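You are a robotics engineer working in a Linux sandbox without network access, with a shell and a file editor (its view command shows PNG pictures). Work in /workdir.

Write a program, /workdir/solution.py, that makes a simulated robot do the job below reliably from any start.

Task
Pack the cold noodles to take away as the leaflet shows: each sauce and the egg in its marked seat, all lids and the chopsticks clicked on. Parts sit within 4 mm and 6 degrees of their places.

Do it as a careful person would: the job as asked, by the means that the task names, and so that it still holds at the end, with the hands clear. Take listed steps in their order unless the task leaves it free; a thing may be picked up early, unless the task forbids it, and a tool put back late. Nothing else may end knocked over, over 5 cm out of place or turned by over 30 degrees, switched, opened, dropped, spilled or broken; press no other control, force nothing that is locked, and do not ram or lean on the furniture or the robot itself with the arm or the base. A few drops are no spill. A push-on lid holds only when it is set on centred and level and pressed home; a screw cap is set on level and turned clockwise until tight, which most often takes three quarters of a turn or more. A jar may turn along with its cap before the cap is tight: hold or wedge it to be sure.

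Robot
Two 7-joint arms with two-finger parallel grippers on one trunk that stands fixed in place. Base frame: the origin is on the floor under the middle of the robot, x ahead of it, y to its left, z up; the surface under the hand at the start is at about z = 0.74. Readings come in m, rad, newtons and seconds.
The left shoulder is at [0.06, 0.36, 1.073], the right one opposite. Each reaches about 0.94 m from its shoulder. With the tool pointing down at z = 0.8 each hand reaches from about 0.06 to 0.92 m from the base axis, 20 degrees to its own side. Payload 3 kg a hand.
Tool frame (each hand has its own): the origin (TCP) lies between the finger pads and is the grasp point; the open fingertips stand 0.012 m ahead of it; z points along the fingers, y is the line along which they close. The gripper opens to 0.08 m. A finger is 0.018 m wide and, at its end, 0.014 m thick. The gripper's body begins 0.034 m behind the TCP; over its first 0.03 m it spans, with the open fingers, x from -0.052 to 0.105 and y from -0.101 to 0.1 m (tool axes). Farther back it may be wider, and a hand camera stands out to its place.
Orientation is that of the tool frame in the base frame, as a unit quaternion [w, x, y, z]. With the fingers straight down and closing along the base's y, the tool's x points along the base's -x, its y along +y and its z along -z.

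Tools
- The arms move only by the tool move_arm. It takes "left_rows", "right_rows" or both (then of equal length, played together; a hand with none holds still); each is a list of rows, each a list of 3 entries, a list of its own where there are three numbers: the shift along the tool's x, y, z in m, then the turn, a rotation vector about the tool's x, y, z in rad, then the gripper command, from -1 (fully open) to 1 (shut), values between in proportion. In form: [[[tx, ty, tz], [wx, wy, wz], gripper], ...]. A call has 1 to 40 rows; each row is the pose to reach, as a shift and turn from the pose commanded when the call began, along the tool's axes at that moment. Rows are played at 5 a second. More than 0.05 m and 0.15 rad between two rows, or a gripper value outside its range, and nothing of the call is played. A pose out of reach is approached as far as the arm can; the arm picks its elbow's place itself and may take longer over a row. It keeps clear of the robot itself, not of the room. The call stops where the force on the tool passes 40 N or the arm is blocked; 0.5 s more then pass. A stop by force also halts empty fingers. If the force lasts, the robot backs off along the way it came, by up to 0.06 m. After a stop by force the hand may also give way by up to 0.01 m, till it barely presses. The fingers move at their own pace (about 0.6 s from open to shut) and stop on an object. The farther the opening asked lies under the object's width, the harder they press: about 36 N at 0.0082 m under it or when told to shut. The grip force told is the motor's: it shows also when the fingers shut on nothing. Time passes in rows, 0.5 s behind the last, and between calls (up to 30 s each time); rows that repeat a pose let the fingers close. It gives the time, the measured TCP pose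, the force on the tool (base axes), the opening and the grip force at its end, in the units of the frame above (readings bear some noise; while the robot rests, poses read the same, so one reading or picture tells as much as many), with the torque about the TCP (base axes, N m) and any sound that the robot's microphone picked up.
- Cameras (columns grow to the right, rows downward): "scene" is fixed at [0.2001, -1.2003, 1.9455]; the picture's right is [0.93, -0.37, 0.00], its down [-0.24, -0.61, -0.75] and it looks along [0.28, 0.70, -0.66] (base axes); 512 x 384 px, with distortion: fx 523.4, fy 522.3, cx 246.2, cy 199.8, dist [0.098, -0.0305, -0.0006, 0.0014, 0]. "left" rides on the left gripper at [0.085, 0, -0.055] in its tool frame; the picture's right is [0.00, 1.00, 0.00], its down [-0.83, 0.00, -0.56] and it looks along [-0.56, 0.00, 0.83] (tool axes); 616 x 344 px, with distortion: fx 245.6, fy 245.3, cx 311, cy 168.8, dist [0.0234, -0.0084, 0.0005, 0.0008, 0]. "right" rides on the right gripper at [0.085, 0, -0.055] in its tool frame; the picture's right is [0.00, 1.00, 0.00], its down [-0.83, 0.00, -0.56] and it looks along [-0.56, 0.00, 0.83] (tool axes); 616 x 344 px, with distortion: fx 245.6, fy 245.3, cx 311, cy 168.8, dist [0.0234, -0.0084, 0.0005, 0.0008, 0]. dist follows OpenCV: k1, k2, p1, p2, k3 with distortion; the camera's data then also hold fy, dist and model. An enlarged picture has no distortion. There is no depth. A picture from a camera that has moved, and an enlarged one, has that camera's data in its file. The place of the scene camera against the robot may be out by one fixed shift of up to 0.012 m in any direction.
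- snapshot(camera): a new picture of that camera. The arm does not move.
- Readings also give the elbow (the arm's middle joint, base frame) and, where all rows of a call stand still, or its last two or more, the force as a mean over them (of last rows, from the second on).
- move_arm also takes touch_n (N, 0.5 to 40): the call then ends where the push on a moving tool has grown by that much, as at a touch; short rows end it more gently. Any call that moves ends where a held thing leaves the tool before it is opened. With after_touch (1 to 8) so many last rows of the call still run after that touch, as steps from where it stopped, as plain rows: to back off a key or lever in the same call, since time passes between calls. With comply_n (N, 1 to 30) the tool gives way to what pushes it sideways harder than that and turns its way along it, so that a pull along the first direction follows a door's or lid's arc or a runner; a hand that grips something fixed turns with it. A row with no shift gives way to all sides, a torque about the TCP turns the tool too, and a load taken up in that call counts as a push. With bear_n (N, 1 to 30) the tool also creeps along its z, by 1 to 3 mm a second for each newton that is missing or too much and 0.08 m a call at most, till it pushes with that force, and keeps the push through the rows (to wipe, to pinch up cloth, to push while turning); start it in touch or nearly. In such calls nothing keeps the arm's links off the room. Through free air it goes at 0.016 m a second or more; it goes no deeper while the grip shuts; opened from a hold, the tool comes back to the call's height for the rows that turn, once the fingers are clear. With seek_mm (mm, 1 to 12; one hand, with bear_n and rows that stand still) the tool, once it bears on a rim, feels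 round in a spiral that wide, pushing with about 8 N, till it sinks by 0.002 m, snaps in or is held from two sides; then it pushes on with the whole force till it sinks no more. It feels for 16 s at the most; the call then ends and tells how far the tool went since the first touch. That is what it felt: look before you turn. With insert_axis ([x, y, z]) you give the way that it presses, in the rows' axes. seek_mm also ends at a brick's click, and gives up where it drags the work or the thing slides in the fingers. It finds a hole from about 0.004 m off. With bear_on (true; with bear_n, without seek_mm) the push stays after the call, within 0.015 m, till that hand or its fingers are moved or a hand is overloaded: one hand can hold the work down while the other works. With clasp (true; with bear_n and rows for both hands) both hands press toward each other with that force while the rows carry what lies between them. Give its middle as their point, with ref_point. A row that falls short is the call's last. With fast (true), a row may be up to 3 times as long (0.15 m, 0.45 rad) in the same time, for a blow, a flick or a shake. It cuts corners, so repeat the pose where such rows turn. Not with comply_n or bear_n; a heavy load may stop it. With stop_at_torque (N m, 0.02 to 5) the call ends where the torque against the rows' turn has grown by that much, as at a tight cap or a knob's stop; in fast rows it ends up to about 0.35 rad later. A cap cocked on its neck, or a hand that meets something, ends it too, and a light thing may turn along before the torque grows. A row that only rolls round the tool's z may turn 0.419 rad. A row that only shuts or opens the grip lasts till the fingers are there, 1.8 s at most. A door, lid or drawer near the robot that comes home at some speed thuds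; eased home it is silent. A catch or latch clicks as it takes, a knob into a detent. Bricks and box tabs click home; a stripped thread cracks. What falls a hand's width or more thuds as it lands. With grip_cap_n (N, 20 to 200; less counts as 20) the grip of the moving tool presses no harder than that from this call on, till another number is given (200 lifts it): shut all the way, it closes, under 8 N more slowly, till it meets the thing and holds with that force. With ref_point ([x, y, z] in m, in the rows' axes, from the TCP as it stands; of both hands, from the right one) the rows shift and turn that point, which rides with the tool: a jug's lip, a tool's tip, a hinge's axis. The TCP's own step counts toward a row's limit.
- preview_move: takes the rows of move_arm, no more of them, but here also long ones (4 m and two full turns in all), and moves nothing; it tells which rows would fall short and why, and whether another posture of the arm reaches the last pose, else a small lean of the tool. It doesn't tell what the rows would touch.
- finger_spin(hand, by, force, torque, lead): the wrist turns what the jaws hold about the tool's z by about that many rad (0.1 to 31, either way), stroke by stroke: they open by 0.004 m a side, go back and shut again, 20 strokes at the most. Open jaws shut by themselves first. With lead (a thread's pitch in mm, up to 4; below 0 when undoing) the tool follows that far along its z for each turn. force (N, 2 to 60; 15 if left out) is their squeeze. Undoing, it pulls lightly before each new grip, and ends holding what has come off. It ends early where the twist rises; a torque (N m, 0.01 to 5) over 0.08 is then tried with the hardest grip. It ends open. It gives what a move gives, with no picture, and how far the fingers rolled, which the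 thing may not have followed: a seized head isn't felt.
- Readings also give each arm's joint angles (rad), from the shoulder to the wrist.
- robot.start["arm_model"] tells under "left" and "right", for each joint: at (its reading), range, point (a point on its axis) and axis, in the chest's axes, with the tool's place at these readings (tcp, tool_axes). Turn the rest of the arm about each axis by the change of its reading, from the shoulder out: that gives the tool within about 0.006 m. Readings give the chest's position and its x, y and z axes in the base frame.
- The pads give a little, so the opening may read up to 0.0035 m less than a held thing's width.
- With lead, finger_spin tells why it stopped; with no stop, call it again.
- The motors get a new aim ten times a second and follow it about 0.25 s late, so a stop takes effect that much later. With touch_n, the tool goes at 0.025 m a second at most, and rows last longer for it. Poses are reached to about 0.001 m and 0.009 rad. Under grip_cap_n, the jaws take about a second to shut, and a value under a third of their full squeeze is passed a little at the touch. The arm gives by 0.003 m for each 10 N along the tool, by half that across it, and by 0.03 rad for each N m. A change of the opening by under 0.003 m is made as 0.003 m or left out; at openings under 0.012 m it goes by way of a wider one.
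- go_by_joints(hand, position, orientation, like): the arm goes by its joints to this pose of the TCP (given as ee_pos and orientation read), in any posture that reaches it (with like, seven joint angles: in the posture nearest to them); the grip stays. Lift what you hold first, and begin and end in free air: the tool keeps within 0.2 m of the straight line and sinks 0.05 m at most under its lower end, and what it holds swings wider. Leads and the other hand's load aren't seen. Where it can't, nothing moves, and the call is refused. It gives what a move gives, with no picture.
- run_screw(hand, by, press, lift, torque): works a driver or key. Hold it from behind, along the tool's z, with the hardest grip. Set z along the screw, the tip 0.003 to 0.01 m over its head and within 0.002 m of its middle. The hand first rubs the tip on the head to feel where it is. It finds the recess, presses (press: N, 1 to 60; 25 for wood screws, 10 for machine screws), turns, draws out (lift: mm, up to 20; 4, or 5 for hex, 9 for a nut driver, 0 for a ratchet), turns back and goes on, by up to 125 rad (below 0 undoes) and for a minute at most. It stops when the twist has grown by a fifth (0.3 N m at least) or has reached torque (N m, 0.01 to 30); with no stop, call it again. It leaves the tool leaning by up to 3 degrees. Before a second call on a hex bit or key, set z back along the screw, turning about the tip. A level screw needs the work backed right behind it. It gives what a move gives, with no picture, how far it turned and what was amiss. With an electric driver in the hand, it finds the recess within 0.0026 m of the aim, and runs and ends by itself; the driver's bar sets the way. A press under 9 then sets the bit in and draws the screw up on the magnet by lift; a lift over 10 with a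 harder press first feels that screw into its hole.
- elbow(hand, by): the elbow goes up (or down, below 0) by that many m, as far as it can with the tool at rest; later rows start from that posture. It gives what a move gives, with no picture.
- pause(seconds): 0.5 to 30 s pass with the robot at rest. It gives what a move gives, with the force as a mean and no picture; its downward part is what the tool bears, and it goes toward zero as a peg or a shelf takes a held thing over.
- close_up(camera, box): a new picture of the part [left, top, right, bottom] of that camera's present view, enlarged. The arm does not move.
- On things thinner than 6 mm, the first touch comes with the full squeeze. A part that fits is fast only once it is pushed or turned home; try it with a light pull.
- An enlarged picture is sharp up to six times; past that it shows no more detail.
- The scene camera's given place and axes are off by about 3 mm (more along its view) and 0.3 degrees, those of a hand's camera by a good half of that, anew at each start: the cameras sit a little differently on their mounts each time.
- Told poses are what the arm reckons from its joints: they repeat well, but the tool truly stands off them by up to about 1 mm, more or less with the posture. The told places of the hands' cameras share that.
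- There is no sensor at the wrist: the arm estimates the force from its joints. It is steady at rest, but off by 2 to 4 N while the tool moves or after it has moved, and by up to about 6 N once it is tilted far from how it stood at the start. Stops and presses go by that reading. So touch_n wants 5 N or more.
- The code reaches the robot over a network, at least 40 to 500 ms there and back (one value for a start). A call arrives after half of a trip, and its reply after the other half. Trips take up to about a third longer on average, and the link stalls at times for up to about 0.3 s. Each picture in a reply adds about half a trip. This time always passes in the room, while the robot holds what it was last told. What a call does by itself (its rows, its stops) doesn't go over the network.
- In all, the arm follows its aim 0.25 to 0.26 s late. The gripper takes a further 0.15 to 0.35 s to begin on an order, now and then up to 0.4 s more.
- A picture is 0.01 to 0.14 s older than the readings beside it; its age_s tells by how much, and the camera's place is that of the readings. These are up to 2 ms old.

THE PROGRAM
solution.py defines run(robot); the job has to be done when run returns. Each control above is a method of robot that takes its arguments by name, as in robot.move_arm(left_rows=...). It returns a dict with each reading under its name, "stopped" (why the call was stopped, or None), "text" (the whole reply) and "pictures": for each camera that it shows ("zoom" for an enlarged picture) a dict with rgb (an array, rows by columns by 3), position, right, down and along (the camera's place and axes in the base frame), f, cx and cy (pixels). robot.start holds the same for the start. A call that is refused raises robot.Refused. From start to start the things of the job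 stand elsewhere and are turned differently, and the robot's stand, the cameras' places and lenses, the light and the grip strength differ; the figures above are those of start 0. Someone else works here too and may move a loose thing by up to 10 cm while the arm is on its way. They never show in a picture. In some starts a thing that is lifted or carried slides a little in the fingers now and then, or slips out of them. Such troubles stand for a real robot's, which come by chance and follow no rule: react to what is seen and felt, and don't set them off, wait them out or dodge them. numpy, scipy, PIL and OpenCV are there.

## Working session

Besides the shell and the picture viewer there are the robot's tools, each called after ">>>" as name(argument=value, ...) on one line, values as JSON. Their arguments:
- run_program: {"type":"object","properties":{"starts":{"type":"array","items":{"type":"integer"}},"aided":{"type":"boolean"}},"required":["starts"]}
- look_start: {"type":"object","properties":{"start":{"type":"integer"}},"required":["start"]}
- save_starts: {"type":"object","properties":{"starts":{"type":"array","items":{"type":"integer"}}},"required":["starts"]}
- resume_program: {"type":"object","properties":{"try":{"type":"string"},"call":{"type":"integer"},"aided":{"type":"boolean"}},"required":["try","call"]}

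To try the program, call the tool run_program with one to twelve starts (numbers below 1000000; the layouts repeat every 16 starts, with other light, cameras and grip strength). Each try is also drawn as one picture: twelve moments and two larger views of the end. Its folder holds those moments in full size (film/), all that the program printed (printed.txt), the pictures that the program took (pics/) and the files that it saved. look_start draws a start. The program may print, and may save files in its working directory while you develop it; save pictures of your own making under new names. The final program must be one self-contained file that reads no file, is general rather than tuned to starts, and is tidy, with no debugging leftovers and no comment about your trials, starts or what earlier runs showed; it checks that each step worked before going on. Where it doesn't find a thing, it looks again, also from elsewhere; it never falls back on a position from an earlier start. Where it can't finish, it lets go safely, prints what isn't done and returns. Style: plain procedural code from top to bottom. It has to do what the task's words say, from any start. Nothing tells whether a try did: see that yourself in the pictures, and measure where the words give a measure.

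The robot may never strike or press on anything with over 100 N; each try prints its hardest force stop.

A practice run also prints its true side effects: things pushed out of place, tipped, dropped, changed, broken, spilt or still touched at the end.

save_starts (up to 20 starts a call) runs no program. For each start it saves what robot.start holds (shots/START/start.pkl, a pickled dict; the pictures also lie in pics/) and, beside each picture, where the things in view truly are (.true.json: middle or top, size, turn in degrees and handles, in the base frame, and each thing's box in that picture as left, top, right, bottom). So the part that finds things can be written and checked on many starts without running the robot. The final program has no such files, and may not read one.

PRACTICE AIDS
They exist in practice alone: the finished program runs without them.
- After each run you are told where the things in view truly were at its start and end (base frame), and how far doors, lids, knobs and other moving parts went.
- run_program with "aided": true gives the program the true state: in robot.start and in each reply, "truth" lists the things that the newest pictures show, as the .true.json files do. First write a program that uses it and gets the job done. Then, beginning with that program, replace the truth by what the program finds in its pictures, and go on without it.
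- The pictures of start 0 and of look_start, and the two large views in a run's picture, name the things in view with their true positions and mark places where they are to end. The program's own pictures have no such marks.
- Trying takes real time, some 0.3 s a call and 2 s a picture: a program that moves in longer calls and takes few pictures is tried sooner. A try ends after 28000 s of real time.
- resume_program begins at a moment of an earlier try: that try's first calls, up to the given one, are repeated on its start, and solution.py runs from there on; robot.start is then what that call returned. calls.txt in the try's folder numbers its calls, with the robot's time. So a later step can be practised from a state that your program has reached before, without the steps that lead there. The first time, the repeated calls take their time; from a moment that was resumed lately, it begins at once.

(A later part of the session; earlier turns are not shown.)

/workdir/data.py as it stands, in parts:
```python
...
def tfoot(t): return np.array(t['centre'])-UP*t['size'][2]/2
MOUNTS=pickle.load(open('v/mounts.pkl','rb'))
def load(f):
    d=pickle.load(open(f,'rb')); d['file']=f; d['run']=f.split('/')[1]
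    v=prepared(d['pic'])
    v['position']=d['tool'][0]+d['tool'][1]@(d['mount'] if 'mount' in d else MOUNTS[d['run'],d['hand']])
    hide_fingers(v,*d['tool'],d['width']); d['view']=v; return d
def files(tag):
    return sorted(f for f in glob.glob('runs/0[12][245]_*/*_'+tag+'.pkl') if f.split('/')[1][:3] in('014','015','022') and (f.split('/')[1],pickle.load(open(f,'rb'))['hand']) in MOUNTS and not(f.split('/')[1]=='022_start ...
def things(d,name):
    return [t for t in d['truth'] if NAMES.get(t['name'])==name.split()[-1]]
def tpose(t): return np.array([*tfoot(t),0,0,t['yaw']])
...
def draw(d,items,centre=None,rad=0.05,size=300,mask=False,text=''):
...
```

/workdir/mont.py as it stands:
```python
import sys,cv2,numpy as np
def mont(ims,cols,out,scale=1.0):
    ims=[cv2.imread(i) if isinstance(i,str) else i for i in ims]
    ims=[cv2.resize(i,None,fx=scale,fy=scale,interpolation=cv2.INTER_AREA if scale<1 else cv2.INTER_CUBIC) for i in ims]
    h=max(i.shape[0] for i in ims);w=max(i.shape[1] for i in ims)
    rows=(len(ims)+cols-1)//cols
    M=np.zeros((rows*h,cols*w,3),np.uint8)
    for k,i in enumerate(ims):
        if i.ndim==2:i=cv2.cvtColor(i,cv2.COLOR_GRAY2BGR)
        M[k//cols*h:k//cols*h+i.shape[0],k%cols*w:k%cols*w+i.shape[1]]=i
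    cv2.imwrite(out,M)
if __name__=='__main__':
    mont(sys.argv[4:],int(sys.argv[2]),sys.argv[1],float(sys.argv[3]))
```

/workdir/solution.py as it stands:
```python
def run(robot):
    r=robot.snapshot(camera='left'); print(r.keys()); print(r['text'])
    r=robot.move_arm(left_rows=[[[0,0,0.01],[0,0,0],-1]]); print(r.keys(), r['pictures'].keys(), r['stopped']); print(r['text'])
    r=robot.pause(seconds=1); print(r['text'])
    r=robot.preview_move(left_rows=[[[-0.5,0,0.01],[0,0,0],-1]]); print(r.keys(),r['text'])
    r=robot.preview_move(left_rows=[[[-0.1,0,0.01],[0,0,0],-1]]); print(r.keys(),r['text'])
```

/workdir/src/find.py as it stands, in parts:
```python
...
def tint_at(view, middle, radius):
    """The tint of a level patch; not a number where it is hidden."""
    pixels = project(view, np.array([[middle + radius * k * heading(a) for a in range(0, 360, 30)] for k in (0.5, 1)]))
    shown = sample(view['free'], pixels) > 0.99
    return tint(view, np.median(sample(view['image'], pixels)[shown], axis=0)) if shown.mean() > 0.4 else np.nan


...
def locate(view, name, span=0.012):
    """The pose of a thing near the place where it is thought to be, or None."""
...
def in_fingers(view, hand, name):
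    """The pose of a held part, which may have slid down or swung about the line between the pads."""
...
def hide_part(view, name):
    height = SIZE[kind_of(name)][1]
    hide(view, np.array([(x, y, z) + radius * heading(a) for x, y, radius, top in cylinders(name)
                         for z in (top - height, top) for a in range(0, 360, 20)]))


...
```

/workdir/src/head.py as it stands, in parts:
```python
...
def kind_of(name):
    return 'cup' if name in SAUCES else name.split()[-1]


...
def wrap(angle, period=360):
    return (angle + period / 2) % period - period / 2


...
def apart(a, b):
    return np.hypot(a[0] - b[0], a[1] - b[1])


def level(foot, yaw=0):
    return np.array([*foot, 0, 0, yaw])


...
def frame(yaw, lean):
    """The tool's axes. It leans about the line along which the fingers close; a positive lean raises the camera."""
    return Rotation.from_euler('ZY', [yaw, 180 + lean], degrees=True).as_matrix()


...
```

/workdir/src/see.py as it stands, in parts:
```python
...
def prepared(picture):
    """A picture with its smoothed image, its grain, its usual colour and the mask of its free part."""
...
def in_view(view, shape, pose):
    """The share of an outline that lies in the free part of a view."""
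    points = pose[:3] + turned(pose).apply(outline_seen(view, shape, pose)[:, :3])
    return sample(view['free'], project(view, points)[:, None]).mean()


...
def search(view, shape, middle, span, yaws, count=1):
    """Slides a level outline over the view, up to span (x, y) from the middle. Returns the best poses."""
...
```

View /workdir/v/a.png

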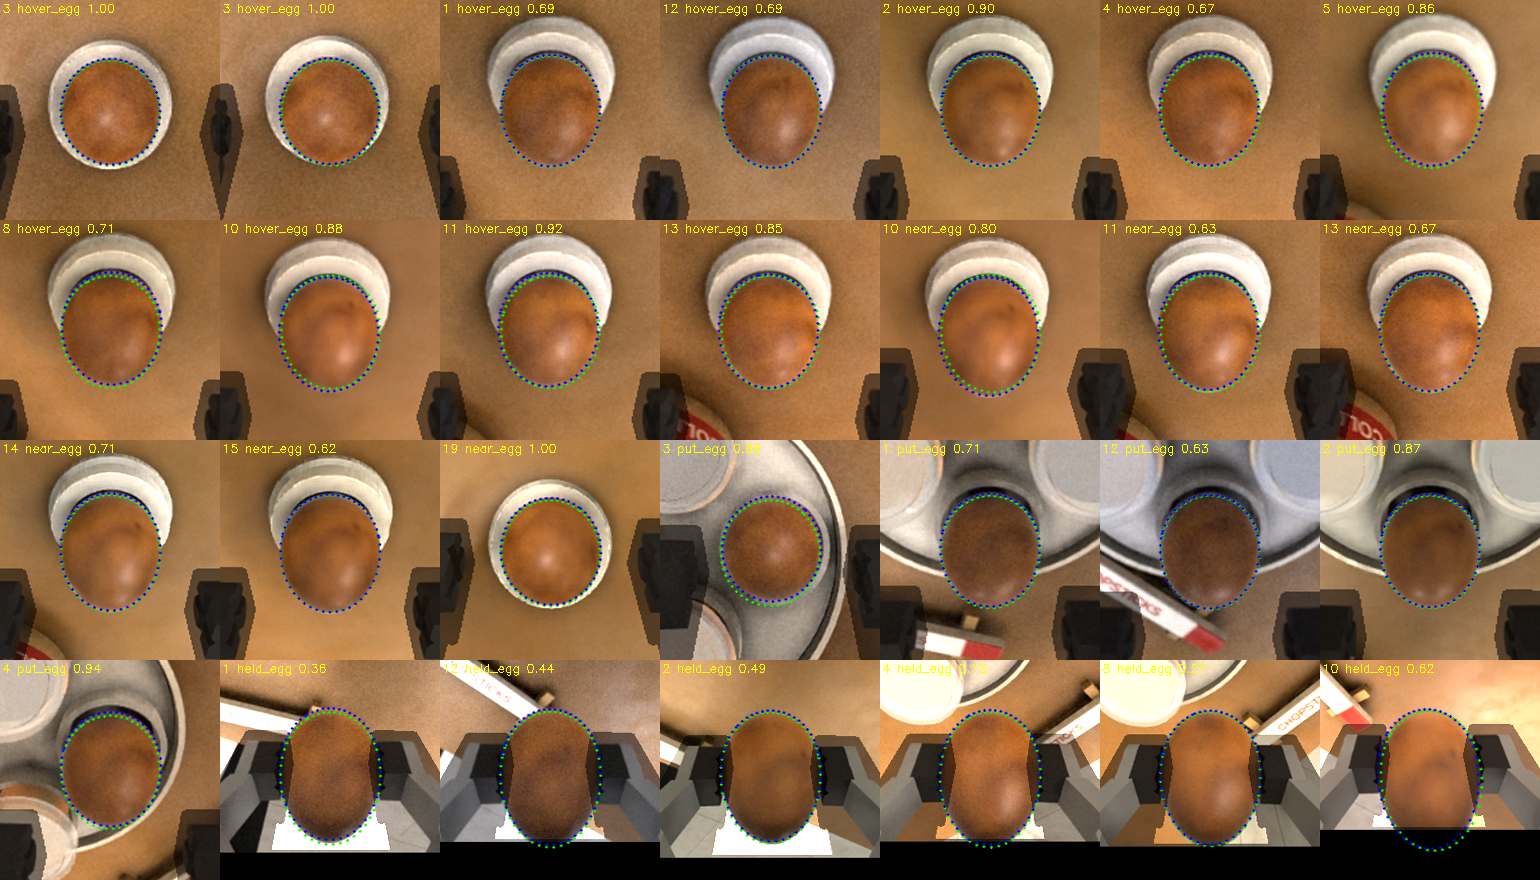

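```bash
cd /workdir; cat > f3.py <<'E'
from data import *
import sys,data
NEW={'pack':'chopsticks','lid 1':'chilli lid','lid 2':'vinegar lid','lid 3':'sesame lid'}
rng=np.random.default_rng(0); data.tool_pose=lambda h: CUR['tool']
for n in sys.argv[1:]:
    E=[]; ims=[]; tag={'chopsticks':'pack','lid':'lid?','cup':'[cvs][hie][ins]*[ire]'}.get(n,n)
    for f in files('held_'+tag):
        d=CUR=load(f); world.clear(); packed.clear()
        for k,(p,y) in d['world'].items(): world[NEW.get(k,k)]=level(p,y)
        name=d['tag'].split('_')[1]; name=NEW.get(name,name)
        if kind_of(name)!=n or not things(d,name): continue
        t=min(things(d,name),key=lambda t:np.linalg.norm(tfoot(t)-world[name][:3]))
        if np.linalg.norm(tfoot(t)-world[name][:3])>0.02: continue
        packed.extend(k for k in STEPS if k!=name and world[k][2]>0.78)
        base=STEPS[name]
        if n=='lid': base=[s for s in SAUCES if not any(apart(world[s],world[l])<0.01 for l in packed if 'lid' in l)][0]
        state[d['hand']]=d['arm']; v=d['view']
        world[name]=in_fingers(v,d['hand'],name)
        held_err=world[name][:3]-tfoot(t)
        if n!='dome': hide_part(v,name)
        if base=='insert':
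            for k in packed:
                if k!='insert': hide_part(v,k)
        T=things(d,base)
        if not T: print('  unlisted',f); continue
        b=T[0]; world[base]=tpose(b)+np.r_[rng.uniform(-.003,.003,2),0,0,0,rng.uniform(-2,2)]
        p=locate(v,base); vis=in_view(v,'sauce' if n=='lid' else base,tpose(b))
        if p is None: print('  none',f,state['share'],vis); p=world[base]
        R=frame(d['arm']['yaw'],0); e=R.T@(p[:3]-tfoot(b))*1000; rel=e-R.T@held_err*1000
        E.append([state['share'],vis,*e,*rel,wrap(p[5]-b['yaw'],180) if base in PERIOD else 0])
        if np.hypot(*rel[:2])>1.8: print('  big',f,np.round(E[-1],2))
        ims.append((state['share'],draw(d,[('sauce' if n=='lid' else base,p,(0,255,0))],mask=True,text='%.2f'%state['share'])))
    E=np.array(E); print(n,len(E),'min',E[:,:2].min(0).round(2),'med',np.median(E[:,:2],0).round(2),'mean',E[:,2:].mean(0).round(1),'sd',E[:,2:].std(0).round(1),'max',np.abs(E[:,2:]).max(0).round(1))
    ims.sort(key=lambda a:a[0]); mont([a[1] for a in ims[:2]],2,'v/h_%s.png'%n)
E
python f3.py insert cup egg > v/s0.txt 2>&1 & python f3.py lid dome chopsticks > v/s1.txt 2>&1; wait; cat v/s0.txt v/s1.txt; python mont.py v/a.png 1 0.8 v/h_insert.png v/h_cup.png v/h_lid.png v/h_egg.png v/h_dome.png v/h_chopsticks.png
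```

```text
insert 17 min [0.44 0.19] med [0.51 0.22] mean [ 0.1  0.1  0.1 -0.2  0.1  0.1  0. ] sd [0.6 0.6 0.4 0.5 0.4 0.3 0. ] max [1.4 1.5 0.9 1.1 0.9 1.  0. ]
cup 51 min [0.9  0.51] med [0.95 0.59] mean [ 0.4  0.1  0.1  0.1  0.   0.6 -0. ] sd [0.6 0.6 0.4 0.5 0.5 0.5 0.2] max [1.6 1.6 1.1 1.7 1.3 1.7 0.4]
  big runs/015_start12/031_held_egg.pkl [ 0.51  0.27  0.17  4.34  0.27  0.37  4.71 -1.88 -5.51]
  big runs/015_start2/032_held_egg.pkl [ 0.52  0.27 -0.28  2.78  0.32 -0.81  2.33 -0.15 -4.13]
  big runs/015_start4/032_held_egg.pkl [ 0.6   0.26  1.27  0.4  -0.22  1.66  1.18  0.28 -1.63]
  big runs/015_start5/032_held_egg.pkl [ 0.55  0.28  0.04  4.5  -0.07 -0.23  4.59 -0.38 -6.01]
  big runs/015_start8/030_held_egg.pkl [ 0.54  0.26  3.44 -0.45 -0.77  4.   -0.37 -0.87 -2.79]
  big runs/022_start19/038_held_egg.pkl [ 0.55  0.29 -3.17  0.07 -0.72 -3.76  0.47 -2.89  4.27]
  big runs/022_start6/039_held_egg.pkl [ 0.55  0.28 -0.13  2.47 -0.21 -1.49  1.58  0.68 -4.38]
  big runs/022_start7/039_held_egg.pkl [ 0.52  0.27  3.38 -0.07 -0.88  2.9  -0.7  -0.22 -3.49]
egg 16 min [0.51 0.25] med [0.57 0.27] mean [ 0.8  0.7 -0.2  0.2  0.9 -0.6 -2. ] sd [1.5 1.8 0.4 1.8 1.6 1.1 2.5] max [3.4 4.5 0.9 4.  4.7 3.1 6. ]
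  big runs/015_start4/028_held_lid3.pkl [ 0.6   1.    1.73  0.33 -1.41  1.88  0.06 -2.27  0.  ]
  big runs/022_start15/035_held_lid3.pkl [ 0.81  1.    0.85 -0.09 -1.36  2.56  0.89 -4.79  0.  ]
lid 50 min [0.37 1.  ] med [0.93 1.  ] mean [ 0.4 -0.1 -0.3  0.5 -0.  -1.   0. ] sd [0.7 0.5 0.5 0.6 0.5 1.2 0. ] max [2.1 1.4 1.4 2.6 1.  6.9 0. ]
  none runs/022_start19/042_held_dome.pkl 0.2430939226519337 1.0
dome 15 min [0.24 0.74] med [0.92 1.  ] mean [ 0.4 -0.1  0.   0.4 -0.1 -0.3  0. ] sd [0.6 0.7 0.3 0.6 0.6 0.4 0. ] max [1.6 1.3 0.9 1.1 1.6 1.2 0. ]
  big runs/015_start1/040_held_pack.pkl [ 0.38  0.58  0.75 -0.76  0.79  1.49 -1.2  -1.71  2.91]
  big runs/015_start2/040_held_pack.pkl [ 0.3   0.54  2.1  -0.11  0.96  2.32 -0.58 -1.02  5.88]
  big runs/015_start4/040_held_pack.pkl [ 0.46  0.53  0.61 -0.94  0.05  1.86 -1.23 -4.09  4.61]
  big runs/015_start8/038_held_pack.pkl [ 0.51  0.57  1.62 -0.72  0.47  2.05 -1.13 -1.83 -1.39]
chopsticks 9 min [0.3  0.53] med [0.41 0.58] mean [ 0.4 -0.3  0.7  1.  -0.4 -2.4  2. ] sd [0.9 0.6 0.5 1.1 0.9 1.8 2.2] max [2.1 0.9 1.4 2.3 1.4 6.8 5.9]
```

View /workdir/v/a.png

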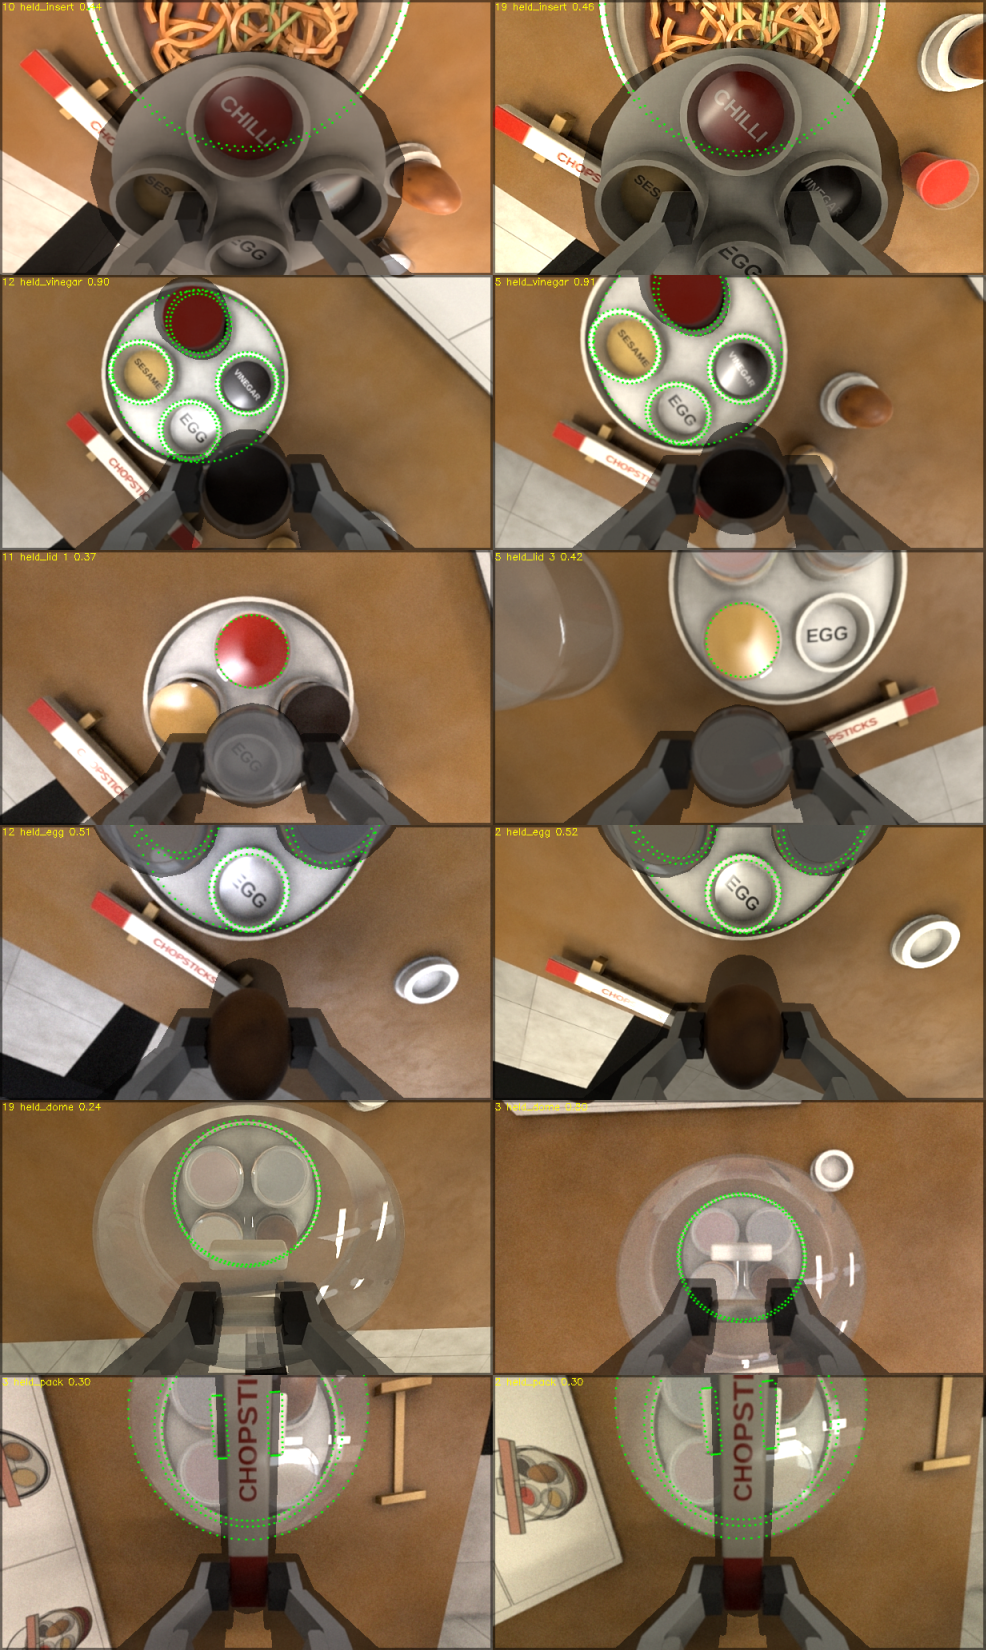

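```bash
cd /workdir; ls runs | tail -15; ls runs/022_start9 | grep -v pkl; head -c 1500 runs/022_start9/printed.txt; echo; tail -5 runs/022_start9/calls.txt; tail -30 runs/022_start9/log.txt | cut -c1-250
```

```text
018_start5
019_start4
020_start1
021_start5
022_start10
022_start11
022_start13
022_start14
022_start15
022_start16
022_start19
022_start6
022_start7
022_start9
023_start0
calls.txt
film
film.png
log.txt
pics
printed.txt
solution.py

239 467.8 s move_arm
240 469.7 s move_arm
241 470.0 s snapshot
242 471.5 s move_arm
243 475.1 s move_arm
  clicked 0
PLAN egg {'cost': 2.41, 'hand': 'right', 'lean': 5.0, 'take_yaw': 138.0, 'put_yaw': 230.0, 'wide': 0.06}
down 331.4 right [0.8003, -0.0865, 0.7723] F [-0.7, 2.6, -1.1] w 0.0581 0.1 aim [ 0.8007 -0.0867  0.772 ] q6,7 [0.997, -1.878] 0.019 100 []
  grip 0.0399 5.8
  slip [-0.4  0.5  0.4] tilt 0 w 0.0399 5.8
set 346.1 right [0.7495, 0.0462, 0.8244] F [-0.7, -0.6, 1.4] w 0.0399 5.6 aim [0.7496 0.0459 0.8237] q6,7 [1.059, -3.286] 0.022 13 []
  put [-0.   0.2 -0. ] (-12.0, 0) 0
PLAN dome {'cost': 0.52, 'hand': 'left', 'lean': 15.0, 'take_yaw': -177.0, 'put_yaw': -175.0, 'wide': 0.05}
down 374.4 left [0.826, 0.2996, 0.8135] F [0.2, 0.5, -0.5] w 0.0521 0.1 aim [0.8258 0.2992 0.8134] q6,7 [0.616, -2.651] 0.084 45 []
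  grip 0.0312 22.5
  slip [ 0.1 -0.3 -0.4] tilt 0 w 0.0312 22.3
set 387.8 left [0.7614, 0.0775, 0.871] F [-1.3, 0.3, 2.4] w 0.0312 22.6 aim [0.7611 0.0769 0.8693] q6,7 [0.726, -2.26] 0.095 70 []
   >> move_arm 391.3 heard: snap
  put [ 0.  1. -0.] (-85.0, 0) -85.0
press -175.0 0 400.1 left [0.7831, 0.0804, 0.868] F [-5.2, 0.8, 11.7] w 0.0452 0.1 aim [0.783  0.0796 0.861 ] q6,7 [1.136, -2.492] 0.032 60 []
press -175.0 0 401.5 left [0.7834, 0.0803, 0.8679] F [-7.4, 1.9, 17.6] w 0.0452 0.3 aim [0.783  0.0796 0.857 ] q6,7 [1.136, -2.492] 0.032 60 []
press -175.0 0 403.0 left [0.7838, 0.0802, 0.8679] F [-7.3, 1.5, 23.5] w 0.0452 0.2 aim [0.783  0.0796 0.853 ] q6,7 [1.131, -2.491] 0.031 60 []
press -175.0 0 404.4 left [0.784, 0.0802, 0.8678] F [-10.7, 2.9, 30.3] w 0.0452 0.0 aim [0.783  0.0796 0.849 ] q6,7 [1.131, -2.491] 0.031 60 []
press -175.0 0 405.9 left [0.7842, 0.0801, 0.8678] F [-12.9, 3.7, 34.7] w 0.0452 0.2 aim [0.783  0.0796 0.846 ] q6,7 [1.133, -2.492] 0.031 60 []
  clicked 0
PLAN pack {'cost': 0.55, 'hand': 'right', 'lean': 30.0, 'take_yaw': -99.0, 'put_yaw': -85.0, 'wide': 0.04}
down 435.6 right [0.6002, 0.0344, 0.7677] F [-1.7, 0.4, 0.9] w 0.038 0.0 aim [0.6    0.0344 0.7674] q6,7 [0.812, 1.215] 0.166 52 []
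  grip 0.0186 27.6
  slip [-0.4  0.8 -0.2] tilt 0 w 0.0186 27.8
set 447.6 right [0.7794, 0.0468, 0.8792] F [-0.2, 1.1, 1.0] w 0.0186 27.8 aim [0.7791 0.0466 0.8786] q6,7 [1.278, 1.503] 0.015 28 []
  put [0. 2. 0.] (-85.0, 7) -85.0
   >> move_arm 467.8 heard: snap
press -175.0 0 467.8 left [0.7846, 0.0782, 0.8775] F [-3.4, -0.1, 9.3] w 0.0403 0.0 aim [0.784  0.0786 0.873 ] q6,7 [1.169, -2.491] 0.030 60 ['heard: snap']
  clicked 1
(array([0.777, 0.078, 0.855]), -85.0, 0)
```

```bash
cd /workdir; for r in runs/01[6-9]* runs/02[01]*; do echo "== $r"; cut -c1-220 $r/printed.txt | head -24; done; sed -n '/^def run/,$p' runs/021_start5/solution.py | head -60
```

```text
== runs/016_start8
{'yaw': np.float64(-146.0270837665099), 'lean': np.float64(19.82243933242984), 'opening': 0.0562, 'aim': (array([0.7951, 0.067 , 0.8806]), array([[ 0.77964746,  0.55879888,  0.28265466],
       [ 0.52645675, -0.82929873,  0.18736837],
       [ 0.33910638,  0.00272418, -0.94074409]]))}
{'name': 'cup lid', 'centre': [0.795, 0.067, 0.826], 'size': [0.052, 0.052, 0.009], 'yaw': -131.0, 'tilt': 0, 'foot_top_z': [0.821, 0.83]}
(0.0511, 11.3)
[('chilli oil cup', [0.795, 0.067, 0.821]), ('cup lid', [0.795, 0.067, 0.835]), ('cup lid', [0.642, -0.18, 0.744]), ('cup lid', [0.633, -0.279, 0.744]), ('dome lid', [0.864, 0.294, 0.775])]
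[('chilli oil cup', [0.795, 0.067, 0.84]), ('cup lid', [0.795, 0.067, 0.855]), ('cup lid', [0.642, -0.18, 0.744]), ('cup lid', [0.633, -0.279, 0.744]), ('dome lid', [0.864, 0.294, 0.775])]
== runs/017_start5
{'yaw': np.float64(137.86158540398344), 'lean': np.float64(5.087474856375557), 'opening': 0.0581, 'aim': (array([ 0.7938, -0.0912,  0.7741]), array([[ 0.73873884, -0.67092223,  0.06425173],
       [-0.66813277, -0.7415243 , -0.06115811],
       [ 0.08867656,  0.00225118, -0.99605793]]))}
(0.0397, 12.0)
up 251.3 right [0.7937, -0.0914, 0.8756] F [-0.1, -1.0, -0.5] w 0.0397 11.8 aim [ 0.7938 -0.0912  0.876 ] q6,7 [1.164, -2.304] 0.034 100 []
[{'name': 'tea egg', 'centre': [0.794, -0.091, 0.873], 'size': [0.041, 0.041, 0.054], 'yaw': -74.0, 'tilt': 0, 'foot_top_z': [0.846, 0.899]}, {'name': 'egg stand', 'centre': [0.794, -0.091, 0.747], 'size': [0.06, 0.06, 0
[{'name': 'tea egg', 'centre': [0.794, -0.091, 0.873], 'size': [0.041, 0.041, 0.054], 'yaw': -74.0, 'tilt': 0, 'foot_top_z': [0.846, 0.899]}, {'name': 'egg stand', 'centre': [0.794, -0.091, 0.747], 'size': [0.06, 0.06, 0
[{'name': 'takeaway bowl', 'centre': [0.742, 0.063, 0.771], 'size': [0.152, 0.152, 0.062], 'yaw': -112.0, 'tilt': 0, 'foot_top_z': [0.74, 0.802]}, {'name': 'sauce insert', 'centre': [0.744, 0.063, 0.8], 'size': [0.144, 0
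== runs/018_start5
(0.0397, 12.5) 252.7
up 254.5 right [0.794, -0.0912, 0.8759] F [-0.4, 0.5, -1.4] w 0.0397 11.9 aim [ 0.7937 -0.0913  0.876 ] q6,7 [1.166, -2.302] 0.034 100 []
[{'name': 'tea egg', 'centre': [0.794, -0.091, 0.872], 'size': [0.041, 0.041, 0.054], 'yaw': -74.0, 'tilt': 0, 'foot_top_z': [0.846, 0.899]}]
== runs/019_start4
(0.0442, 30.2) 116.5
up 118.8 left [0.7307, -0.0927, 0.8725] F [-0.8, -1.3, -0.4] w 0.044 23.7 aim [ 0.731  -0.0926  0.873 ] q6,7 [1.011, -1.773] 0.033 105 []
[{'name': 'sesame paste cup', 'centre': [0.731, -0.092, 0.849], 'size': [0.047, 0.047, 0.03], 'yaw': -83.0, 'tilt': 2, 'foot_top_z': [0.833, 0.865]}, {'name': 'chopstick pack', 'centre': [0.607, 0.056, 0.757], 'size': [0
== runs/020_start1
(0.0174, 39.5) 324.9
up 326.9 left [0.5722, 0.1444, 0.8972] F [2.1, 0.1, -0.8] w 0.017 39.2 aim [0.5726 0.1442 0.897 ] q6,7 [0.492, 1.447] 0.278 43 []
[{'name': 'sesame paste cup', 'centre': [0.741, 0.097, 0.811], 'size': [0.047, 0.047, 0.03], 'yaw': -104.0, 'tilt': 0, 'foot_top_z': [0.796, 0.826]}, {'name': 'chopstick pack', 'centre': [0.585, 0.067, 0.865], 'size': [0
== runs/021_start5
0.04 (0.0405, 2.5) (0.0405, 2.9)
0.039 (0.0402, 5.9) (0.0402, 6.6)
0.038 (0.0402, 8.1) (0.0402, 7.6)
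0.037 (0.0397, 15.0) (0.0397, 15.7)
0.0 (0.0389, 40.0) (0.0386, 39.8)
0.04 (0.0402, 3.0) (0.0402, 2.4)
   >> move_arm 279.6 stopped in row 4 (right hand): the held thing left the tool; the commanded pose is now the measured one
0.039 (0.0394, 2.2) (0.04, 5.2)
0.038 (0.0397, 7.5) (0.0397, 7.2)
0.037 (0.0394, 11.8) (0.0394, 11.5)
def run(robot):
    init(robot); h='right'; a=state[h]
    p=a['aim'][0]; move(h,p-0.004*UP,speed=0.03)
    for o in (0.040,0.039,0.038,0.037,0.0,0.040,0.039,0.038,0.037):
        print(o,set_fingers(h,o),set_fingers(h,o)); set_fingers(h,0.05)
    move(h,p+0.03*UP)
    r=robot.close_up(camera=h,box=[208,170,408,290]); save('egg',r['pictures']['zoom'])
```

```bash
cd /workdir; for r in runs/022_*; do echo "== $r"; grep -nE "LOST|left the|TROUBLE|MOVED" $r/log.txt | cut -c1-200; grep -E "^PLAN|slip" $r/log.txt | awk '/^PLAN/{n=$2 $3} /slip/{print n, $0}' | python -c "
import sys,re,numpy as np
for l in sys.stdin:
    v=np.array(re.search(r'slip \[(.*?)\]',l).group(1).split(),float)
    t=int(re.search(r'tilt (\d+)',l).group(1))
    if np.linalg.norm(v)>2 or t>1: print('   ',l.strip()[:150])
"; done; grep -B8 -A6 LOST runs/022_start16/log.txt | cut -c1-220
```

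```text
== runs/022_start10
87:TROUBLE pack
    dome{'cost':   slip [ 0.8 -0.6 -0.3] tilt 2 w 0.0312 29.0
== runs/022_start11
84:TROUBLE pack
    vinegar{'cost':   slip [ 0.1 -0.5 -0.3] tilt 2 w 0.0443 18.1
    lid1   slip [-1.1  0.2  2.5] tilt 0 w 0.0505 17.0
== runs/022_start13
66:   >> move_arm 293.7 stopped in row 3 (right hand): the held thing left the tool; the commanded pose is now the measured one
85:TROUBLE pack
== runs/022_start14
9:MOVED chilli 0.05189412298131651 (array([ 0.722, -0.226,  0.74 ]), -85.0, 0)
11:MOVED chilli 0.04785394445602161 (array([ 0.743, -0.269,  0.74 ]), -85.0, 0)
90:TROUBLE pack
== runs/022_start15
21:MOVED sesame 0.05200000000000002 (array([ 0.713, -0.137,  0.74 ]), -95.0, 0)
23:MOVED sesame 0.03289376840679706 (array([ 0.702, -0.168,  0.74 ]), -95.0, 0)
82:TROUBLE pack
    chilli{'cost':   slip [ 0.8 -0.8 -0.4] tilt 3 w 0.0442 19.7
    lid3   slip [-1.   1.1  2.1] tilt 3 w 0.0505 23.1
== runs/022_start16
51:   >> move_arm 277.3 stopped in row 6 (right hand): the held thing left the tool; the commanded pose is now the measured one
52:LOST lid 3 (array([ 0.6   , -0.258 ,  0.7395]), -118.0, 0)
53:lost 277.3 right [0.6103, -0.2771, 0.8555] F [-0.2, -2.1, -0.4] w 0.0458 0.0 aim [ 0.6103 -0.2771  0.8555] q6,7 [0.703, -1.121] 0.260 140 ['stopped in row 6 (right hand): the held thing left the to
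58:   >> move_arm 307.5 stopped in row 15 (right hand): the held thing left the tool; the commanded pose is now the measured one
59:LOST lid 3 (array([0.775 , 0.016 , 0.8215]), -69.0, 0)
60:lost 307.5 right [0.669, 0.0616, 0.8611] F [-0.8, -0.6, -0.1] w 0.0446 0.1 aim [0.669  0.0616 0.8611] q6,7 [1.002, -1.452] 0.098 112 ['stopped in row 15 (right hand): the held thing left the tool; 
66:MOVED bowl [-0.005  0.011  0.   ]
67:MOVED insert [-0.005  0.013  0.   ]
68:MOVED sesame [0.002 0.017 0.   ]
82:MOVED bowl [0.006 0.    0.   ]
83:MOVED insert [ 0.008 -0.003  0.   ]
103:MOVED dome [ 0.001 -0.005 -0.022]
    pack{'cost':   slip [ 0.1  0.7 -0.2] tilt 3 w 0.0179 39.9
== runs/022_start19
63:   >> move_arm 338.2 stopped in row 4 (right hand): the held thing left the tool; the commanded pose is now the measured one
    dome{'cost':   slip [-0.8  1.9 -0.8] tilt 0 w 0.0312 29.6
== runs/022_start6
3:MOVED insert 0.06905070600652828 (array([0.632, 0.343, 0.74 ]), -80.0, 0)
87:TROUBLE pack
== runs/022_start7
3:MOVED insert 0.057245087125446896 (array([0.663, 0.335, 0.74 ]), -93.0, 0)
== runs/022_start9
    lid1   slip [ 2.   0.3 -0. ] tilt 0 w 0.0513 22.5
press -140 10 251.0 left [0.7803, 0.0174, 0.8427] F [-2.9, -0.4, 19.8] w 0.0 32.2 aim [0.7777 0.0191 0.8295] q6,7 [1.133, -1.672] 0.023 107 []
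press -140 10 252.6 left [0.7805, 0.0172, 0.8425] F [-3.6, 0.3, 25.1] w 0.0 32.9 aim [0.7777 0.0191 0.8255] q6,7 [1.131, -1.67] 0.023 107 []
press -140 10 254.1 left [0.7807, 0.017, 0.8424] F [-4.8, 1.1, 29.7] w 0.0 32.5 aim [0.7777 0.0191 0.8225] q6,7 [1.129, -1.67] 0.022 107 []
  clicked 0
PLAN lid 3 {'cost': 0.08, 'hand': 'right', 'lean': 20.0, 'take_yaw': 118.0, 'put_yaw': 158.0, 'wide': 0.07}
down 273.0 right [0.611, -0.2766, 0.7552] F [0.0, -1.0, 0.7] w 0.0683 0.1 aim [ 0.611  -0.277   0.7547] q6,7 [0.63, -0.923] 0.238 154 []
  grip 0.0506 24.4
   >> move_arm 277.3 stopped in row 6 (right hand): the held thing left the tool; the commanded pose is now the measured one
LOST lid 3 (array([ 0.6   , -0.258 ,  0.7395]), -118.0, 0)
lost 277.3 right [0.6103, -0.2771, 0.8555] F [-0.2, -2.1, -0.4] w 0.0458 0.0 aim [ 0.6103 -0.2771  0.8555] q6,7 [0.703, -1.121] 0.260 140 ['stopped in row 6 (right hand): the held thing left the tool; the commanded pose 
(array([ 0.6   , -0.258 ,  0.7395]), -118.0, 0)
PLAN lid 3 {'cost': 0.08, 'hand': 'right', 'lean': 20.0, 'take_yaw': 118.0, 'put_yaw': 158.0, 'wide': 0.07}
down 299.5 right [0.5994, -0.2577, 0.755] F [-0.1, -1.5, 0.4] w 0.0681 0.0 aim [ 0.6    -0.258   0.7547] q6,7 [0.642, -0.874] 0.243 156 []
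  grip 0.0506 24.9
   >> move_arm 307.5 stopped in row 15 (right hand): the held thing left the tool; the commanded pose is now the measured one
LOST lid 3 (array([0.775 , 0.016 , 0.8215]), -69.0, 0)
lost 307.5 right [0.669, 0.0616, 0.8611] F [-0.8, -0.6, -0.1] w 0.0446 0.1 aim [0.669  0.0616 0.8611] q6,7 [1.002, -1.452] 0.098 112 ['stopped in row 15 (right hand): the held thing left the tool; the commanded pose is n
(array([0.775 , 0.016 , 0.8215]), -69.0, 0)
PLAN lid 3 {'cost': 1.81, 'hand': 'left', 'lean': 15.0, 'take_yaw': -138.0, 'put_yaw': -198.0, 'wide': 0.06}
down 333.9 left [0.7749, 0.0155, 0.8346] F [-1.0, -1.5, -0.1] w 0.0603 0.1 aim [0.775  0.016  0.8364] q6,7 [1.131, -1.543] 0.030 114 []
  grip 0.0513 25.4
  slip [0.3 1.8 0.2] tilt 0 w 0.0513 24.5
```

```bash
cd /workdir; cat > g3.py <<'E'
from data import *
A={}
for f in files('survey0'):
    d=load(f); v=d['view']
    for n,(h,r) in {'dome':(0.056,0.05),'lid':(0.007,0.018),'chopsticks':(0.01,0.008),'insert':(0.004,0.012),'egg':(0.028,0.012),'chilli':(0.024,0.015),'vinegar':(0.024,0.015),'sesame':(0.024,0.015)}.items():
        for t in things(d,n):
            x=tint_at(v,tfoot(t)+h*UP,r)
            if np.ndim(x): A.setdefault(n,[]).append(x)
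    for p in [(0.6,0.4),(0.8,-0.4),(0.66,0.16),(0.92,-0.25)]:
        x=tint_at(v,np.array([*p,0.79]),0.03)
        if np.ndim(x): A.setdefault('table',[]).append(x)
for n,a in A.items():
    a=np.array(a); print(n,len(a),a.mean(0).round(2),a.min(0).round(2),a.max(0).round(2))
# calibration
import pickle
E=[]
for s in sorted(glob.glob('shots/*/start.pkl')):
    st=pickle.load(open(s,'rb'))
    for h in ('left','right'):
        w,x,y,z=st[h+'_orientation']; R=Rotation.from_quat([x,y,z,w]).as_matrix(); p=np.array(st[h+'_ee_pos']); pic=st['pictures'][h]
        view=prepared(pic); view['position']=R.T@(pic['position']-p)
        for way in ('right','down','along'): view[way]=R.T@pic[way]
        share,pose=max((fit(view,'pads',level(0.004*(np.array(c)-1)),(0.003,0.003,0.003,0,0,0),(8,6,4,2,1.5)) for c in np.ndindex(3,3,3)),key=lambda r:r[0])
        k=[m for (r,hh),m in MOUNTS.items() if hh==h and r.endswith('start'+s.split('/')[1])]
        E.append([share,*(((view['position']-pose[:3])-k[0])*1000 if k else [0,0,0])])
E=np.array(E); print(np.sort(E[:,0]).round(2)); print(np.abs(E[:,1:]).max(0))
E
python g3.py
```

```text
dome 34 [-0.18  0.35  0.07] [-0.2   0.29  0.03] [-0.15  0.38  0.11]
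lid 102 [-0.24  0.42  0.19] [-0.26  0.35  0.17] [-0.2   0.46  0.23]
chopsticks 34 [-0.11  0.37  0.24] [-0.18  0.3   0.18] [-0.06  0.41  0.29]
insert 34 [-0.25  0.41  0.27] [-0.27  0.35  0.23] [-0.22  0.44  0.3 ]
egg 32 [ 0.19 -0.14 -0.07] [ 0.16 -0.2  -0.12] [ 0.22 -0.08 -0.03]
chilli 34 [ 0.88  0.21 -0.2 ] [ 0.82  0.14 -0.24] [ 0.92  0.25 -0.16]
vinegar 34 [-0.13  0.35 -0.24] [-0.14  0.29 -0.28] [-0.09  0.37 -0.2 ]
sesame 34 [-0.05 -0.06  0.21] [-0.07 -0.12  0.17] [-0.02 -0.04  0.26]
table 119 [ 0.02 -0.02 -0.  ] [-0.25 -0.16 -0.09] [0.07 0.41 0.32]
[0.88 0.88 0.88 0.91 0.91 0.91 0.91 0.91 0.91 0.94 0.94 0.94 0.94 0.94 0.94 0.94 0.94 0.94 0.97 0.97 0.97 0.97 0.97 0.97 0.97 1.   1.   1.   1.   1.   1.   1.  ]
[0.50576442 0.03139611 0.14307056]
```

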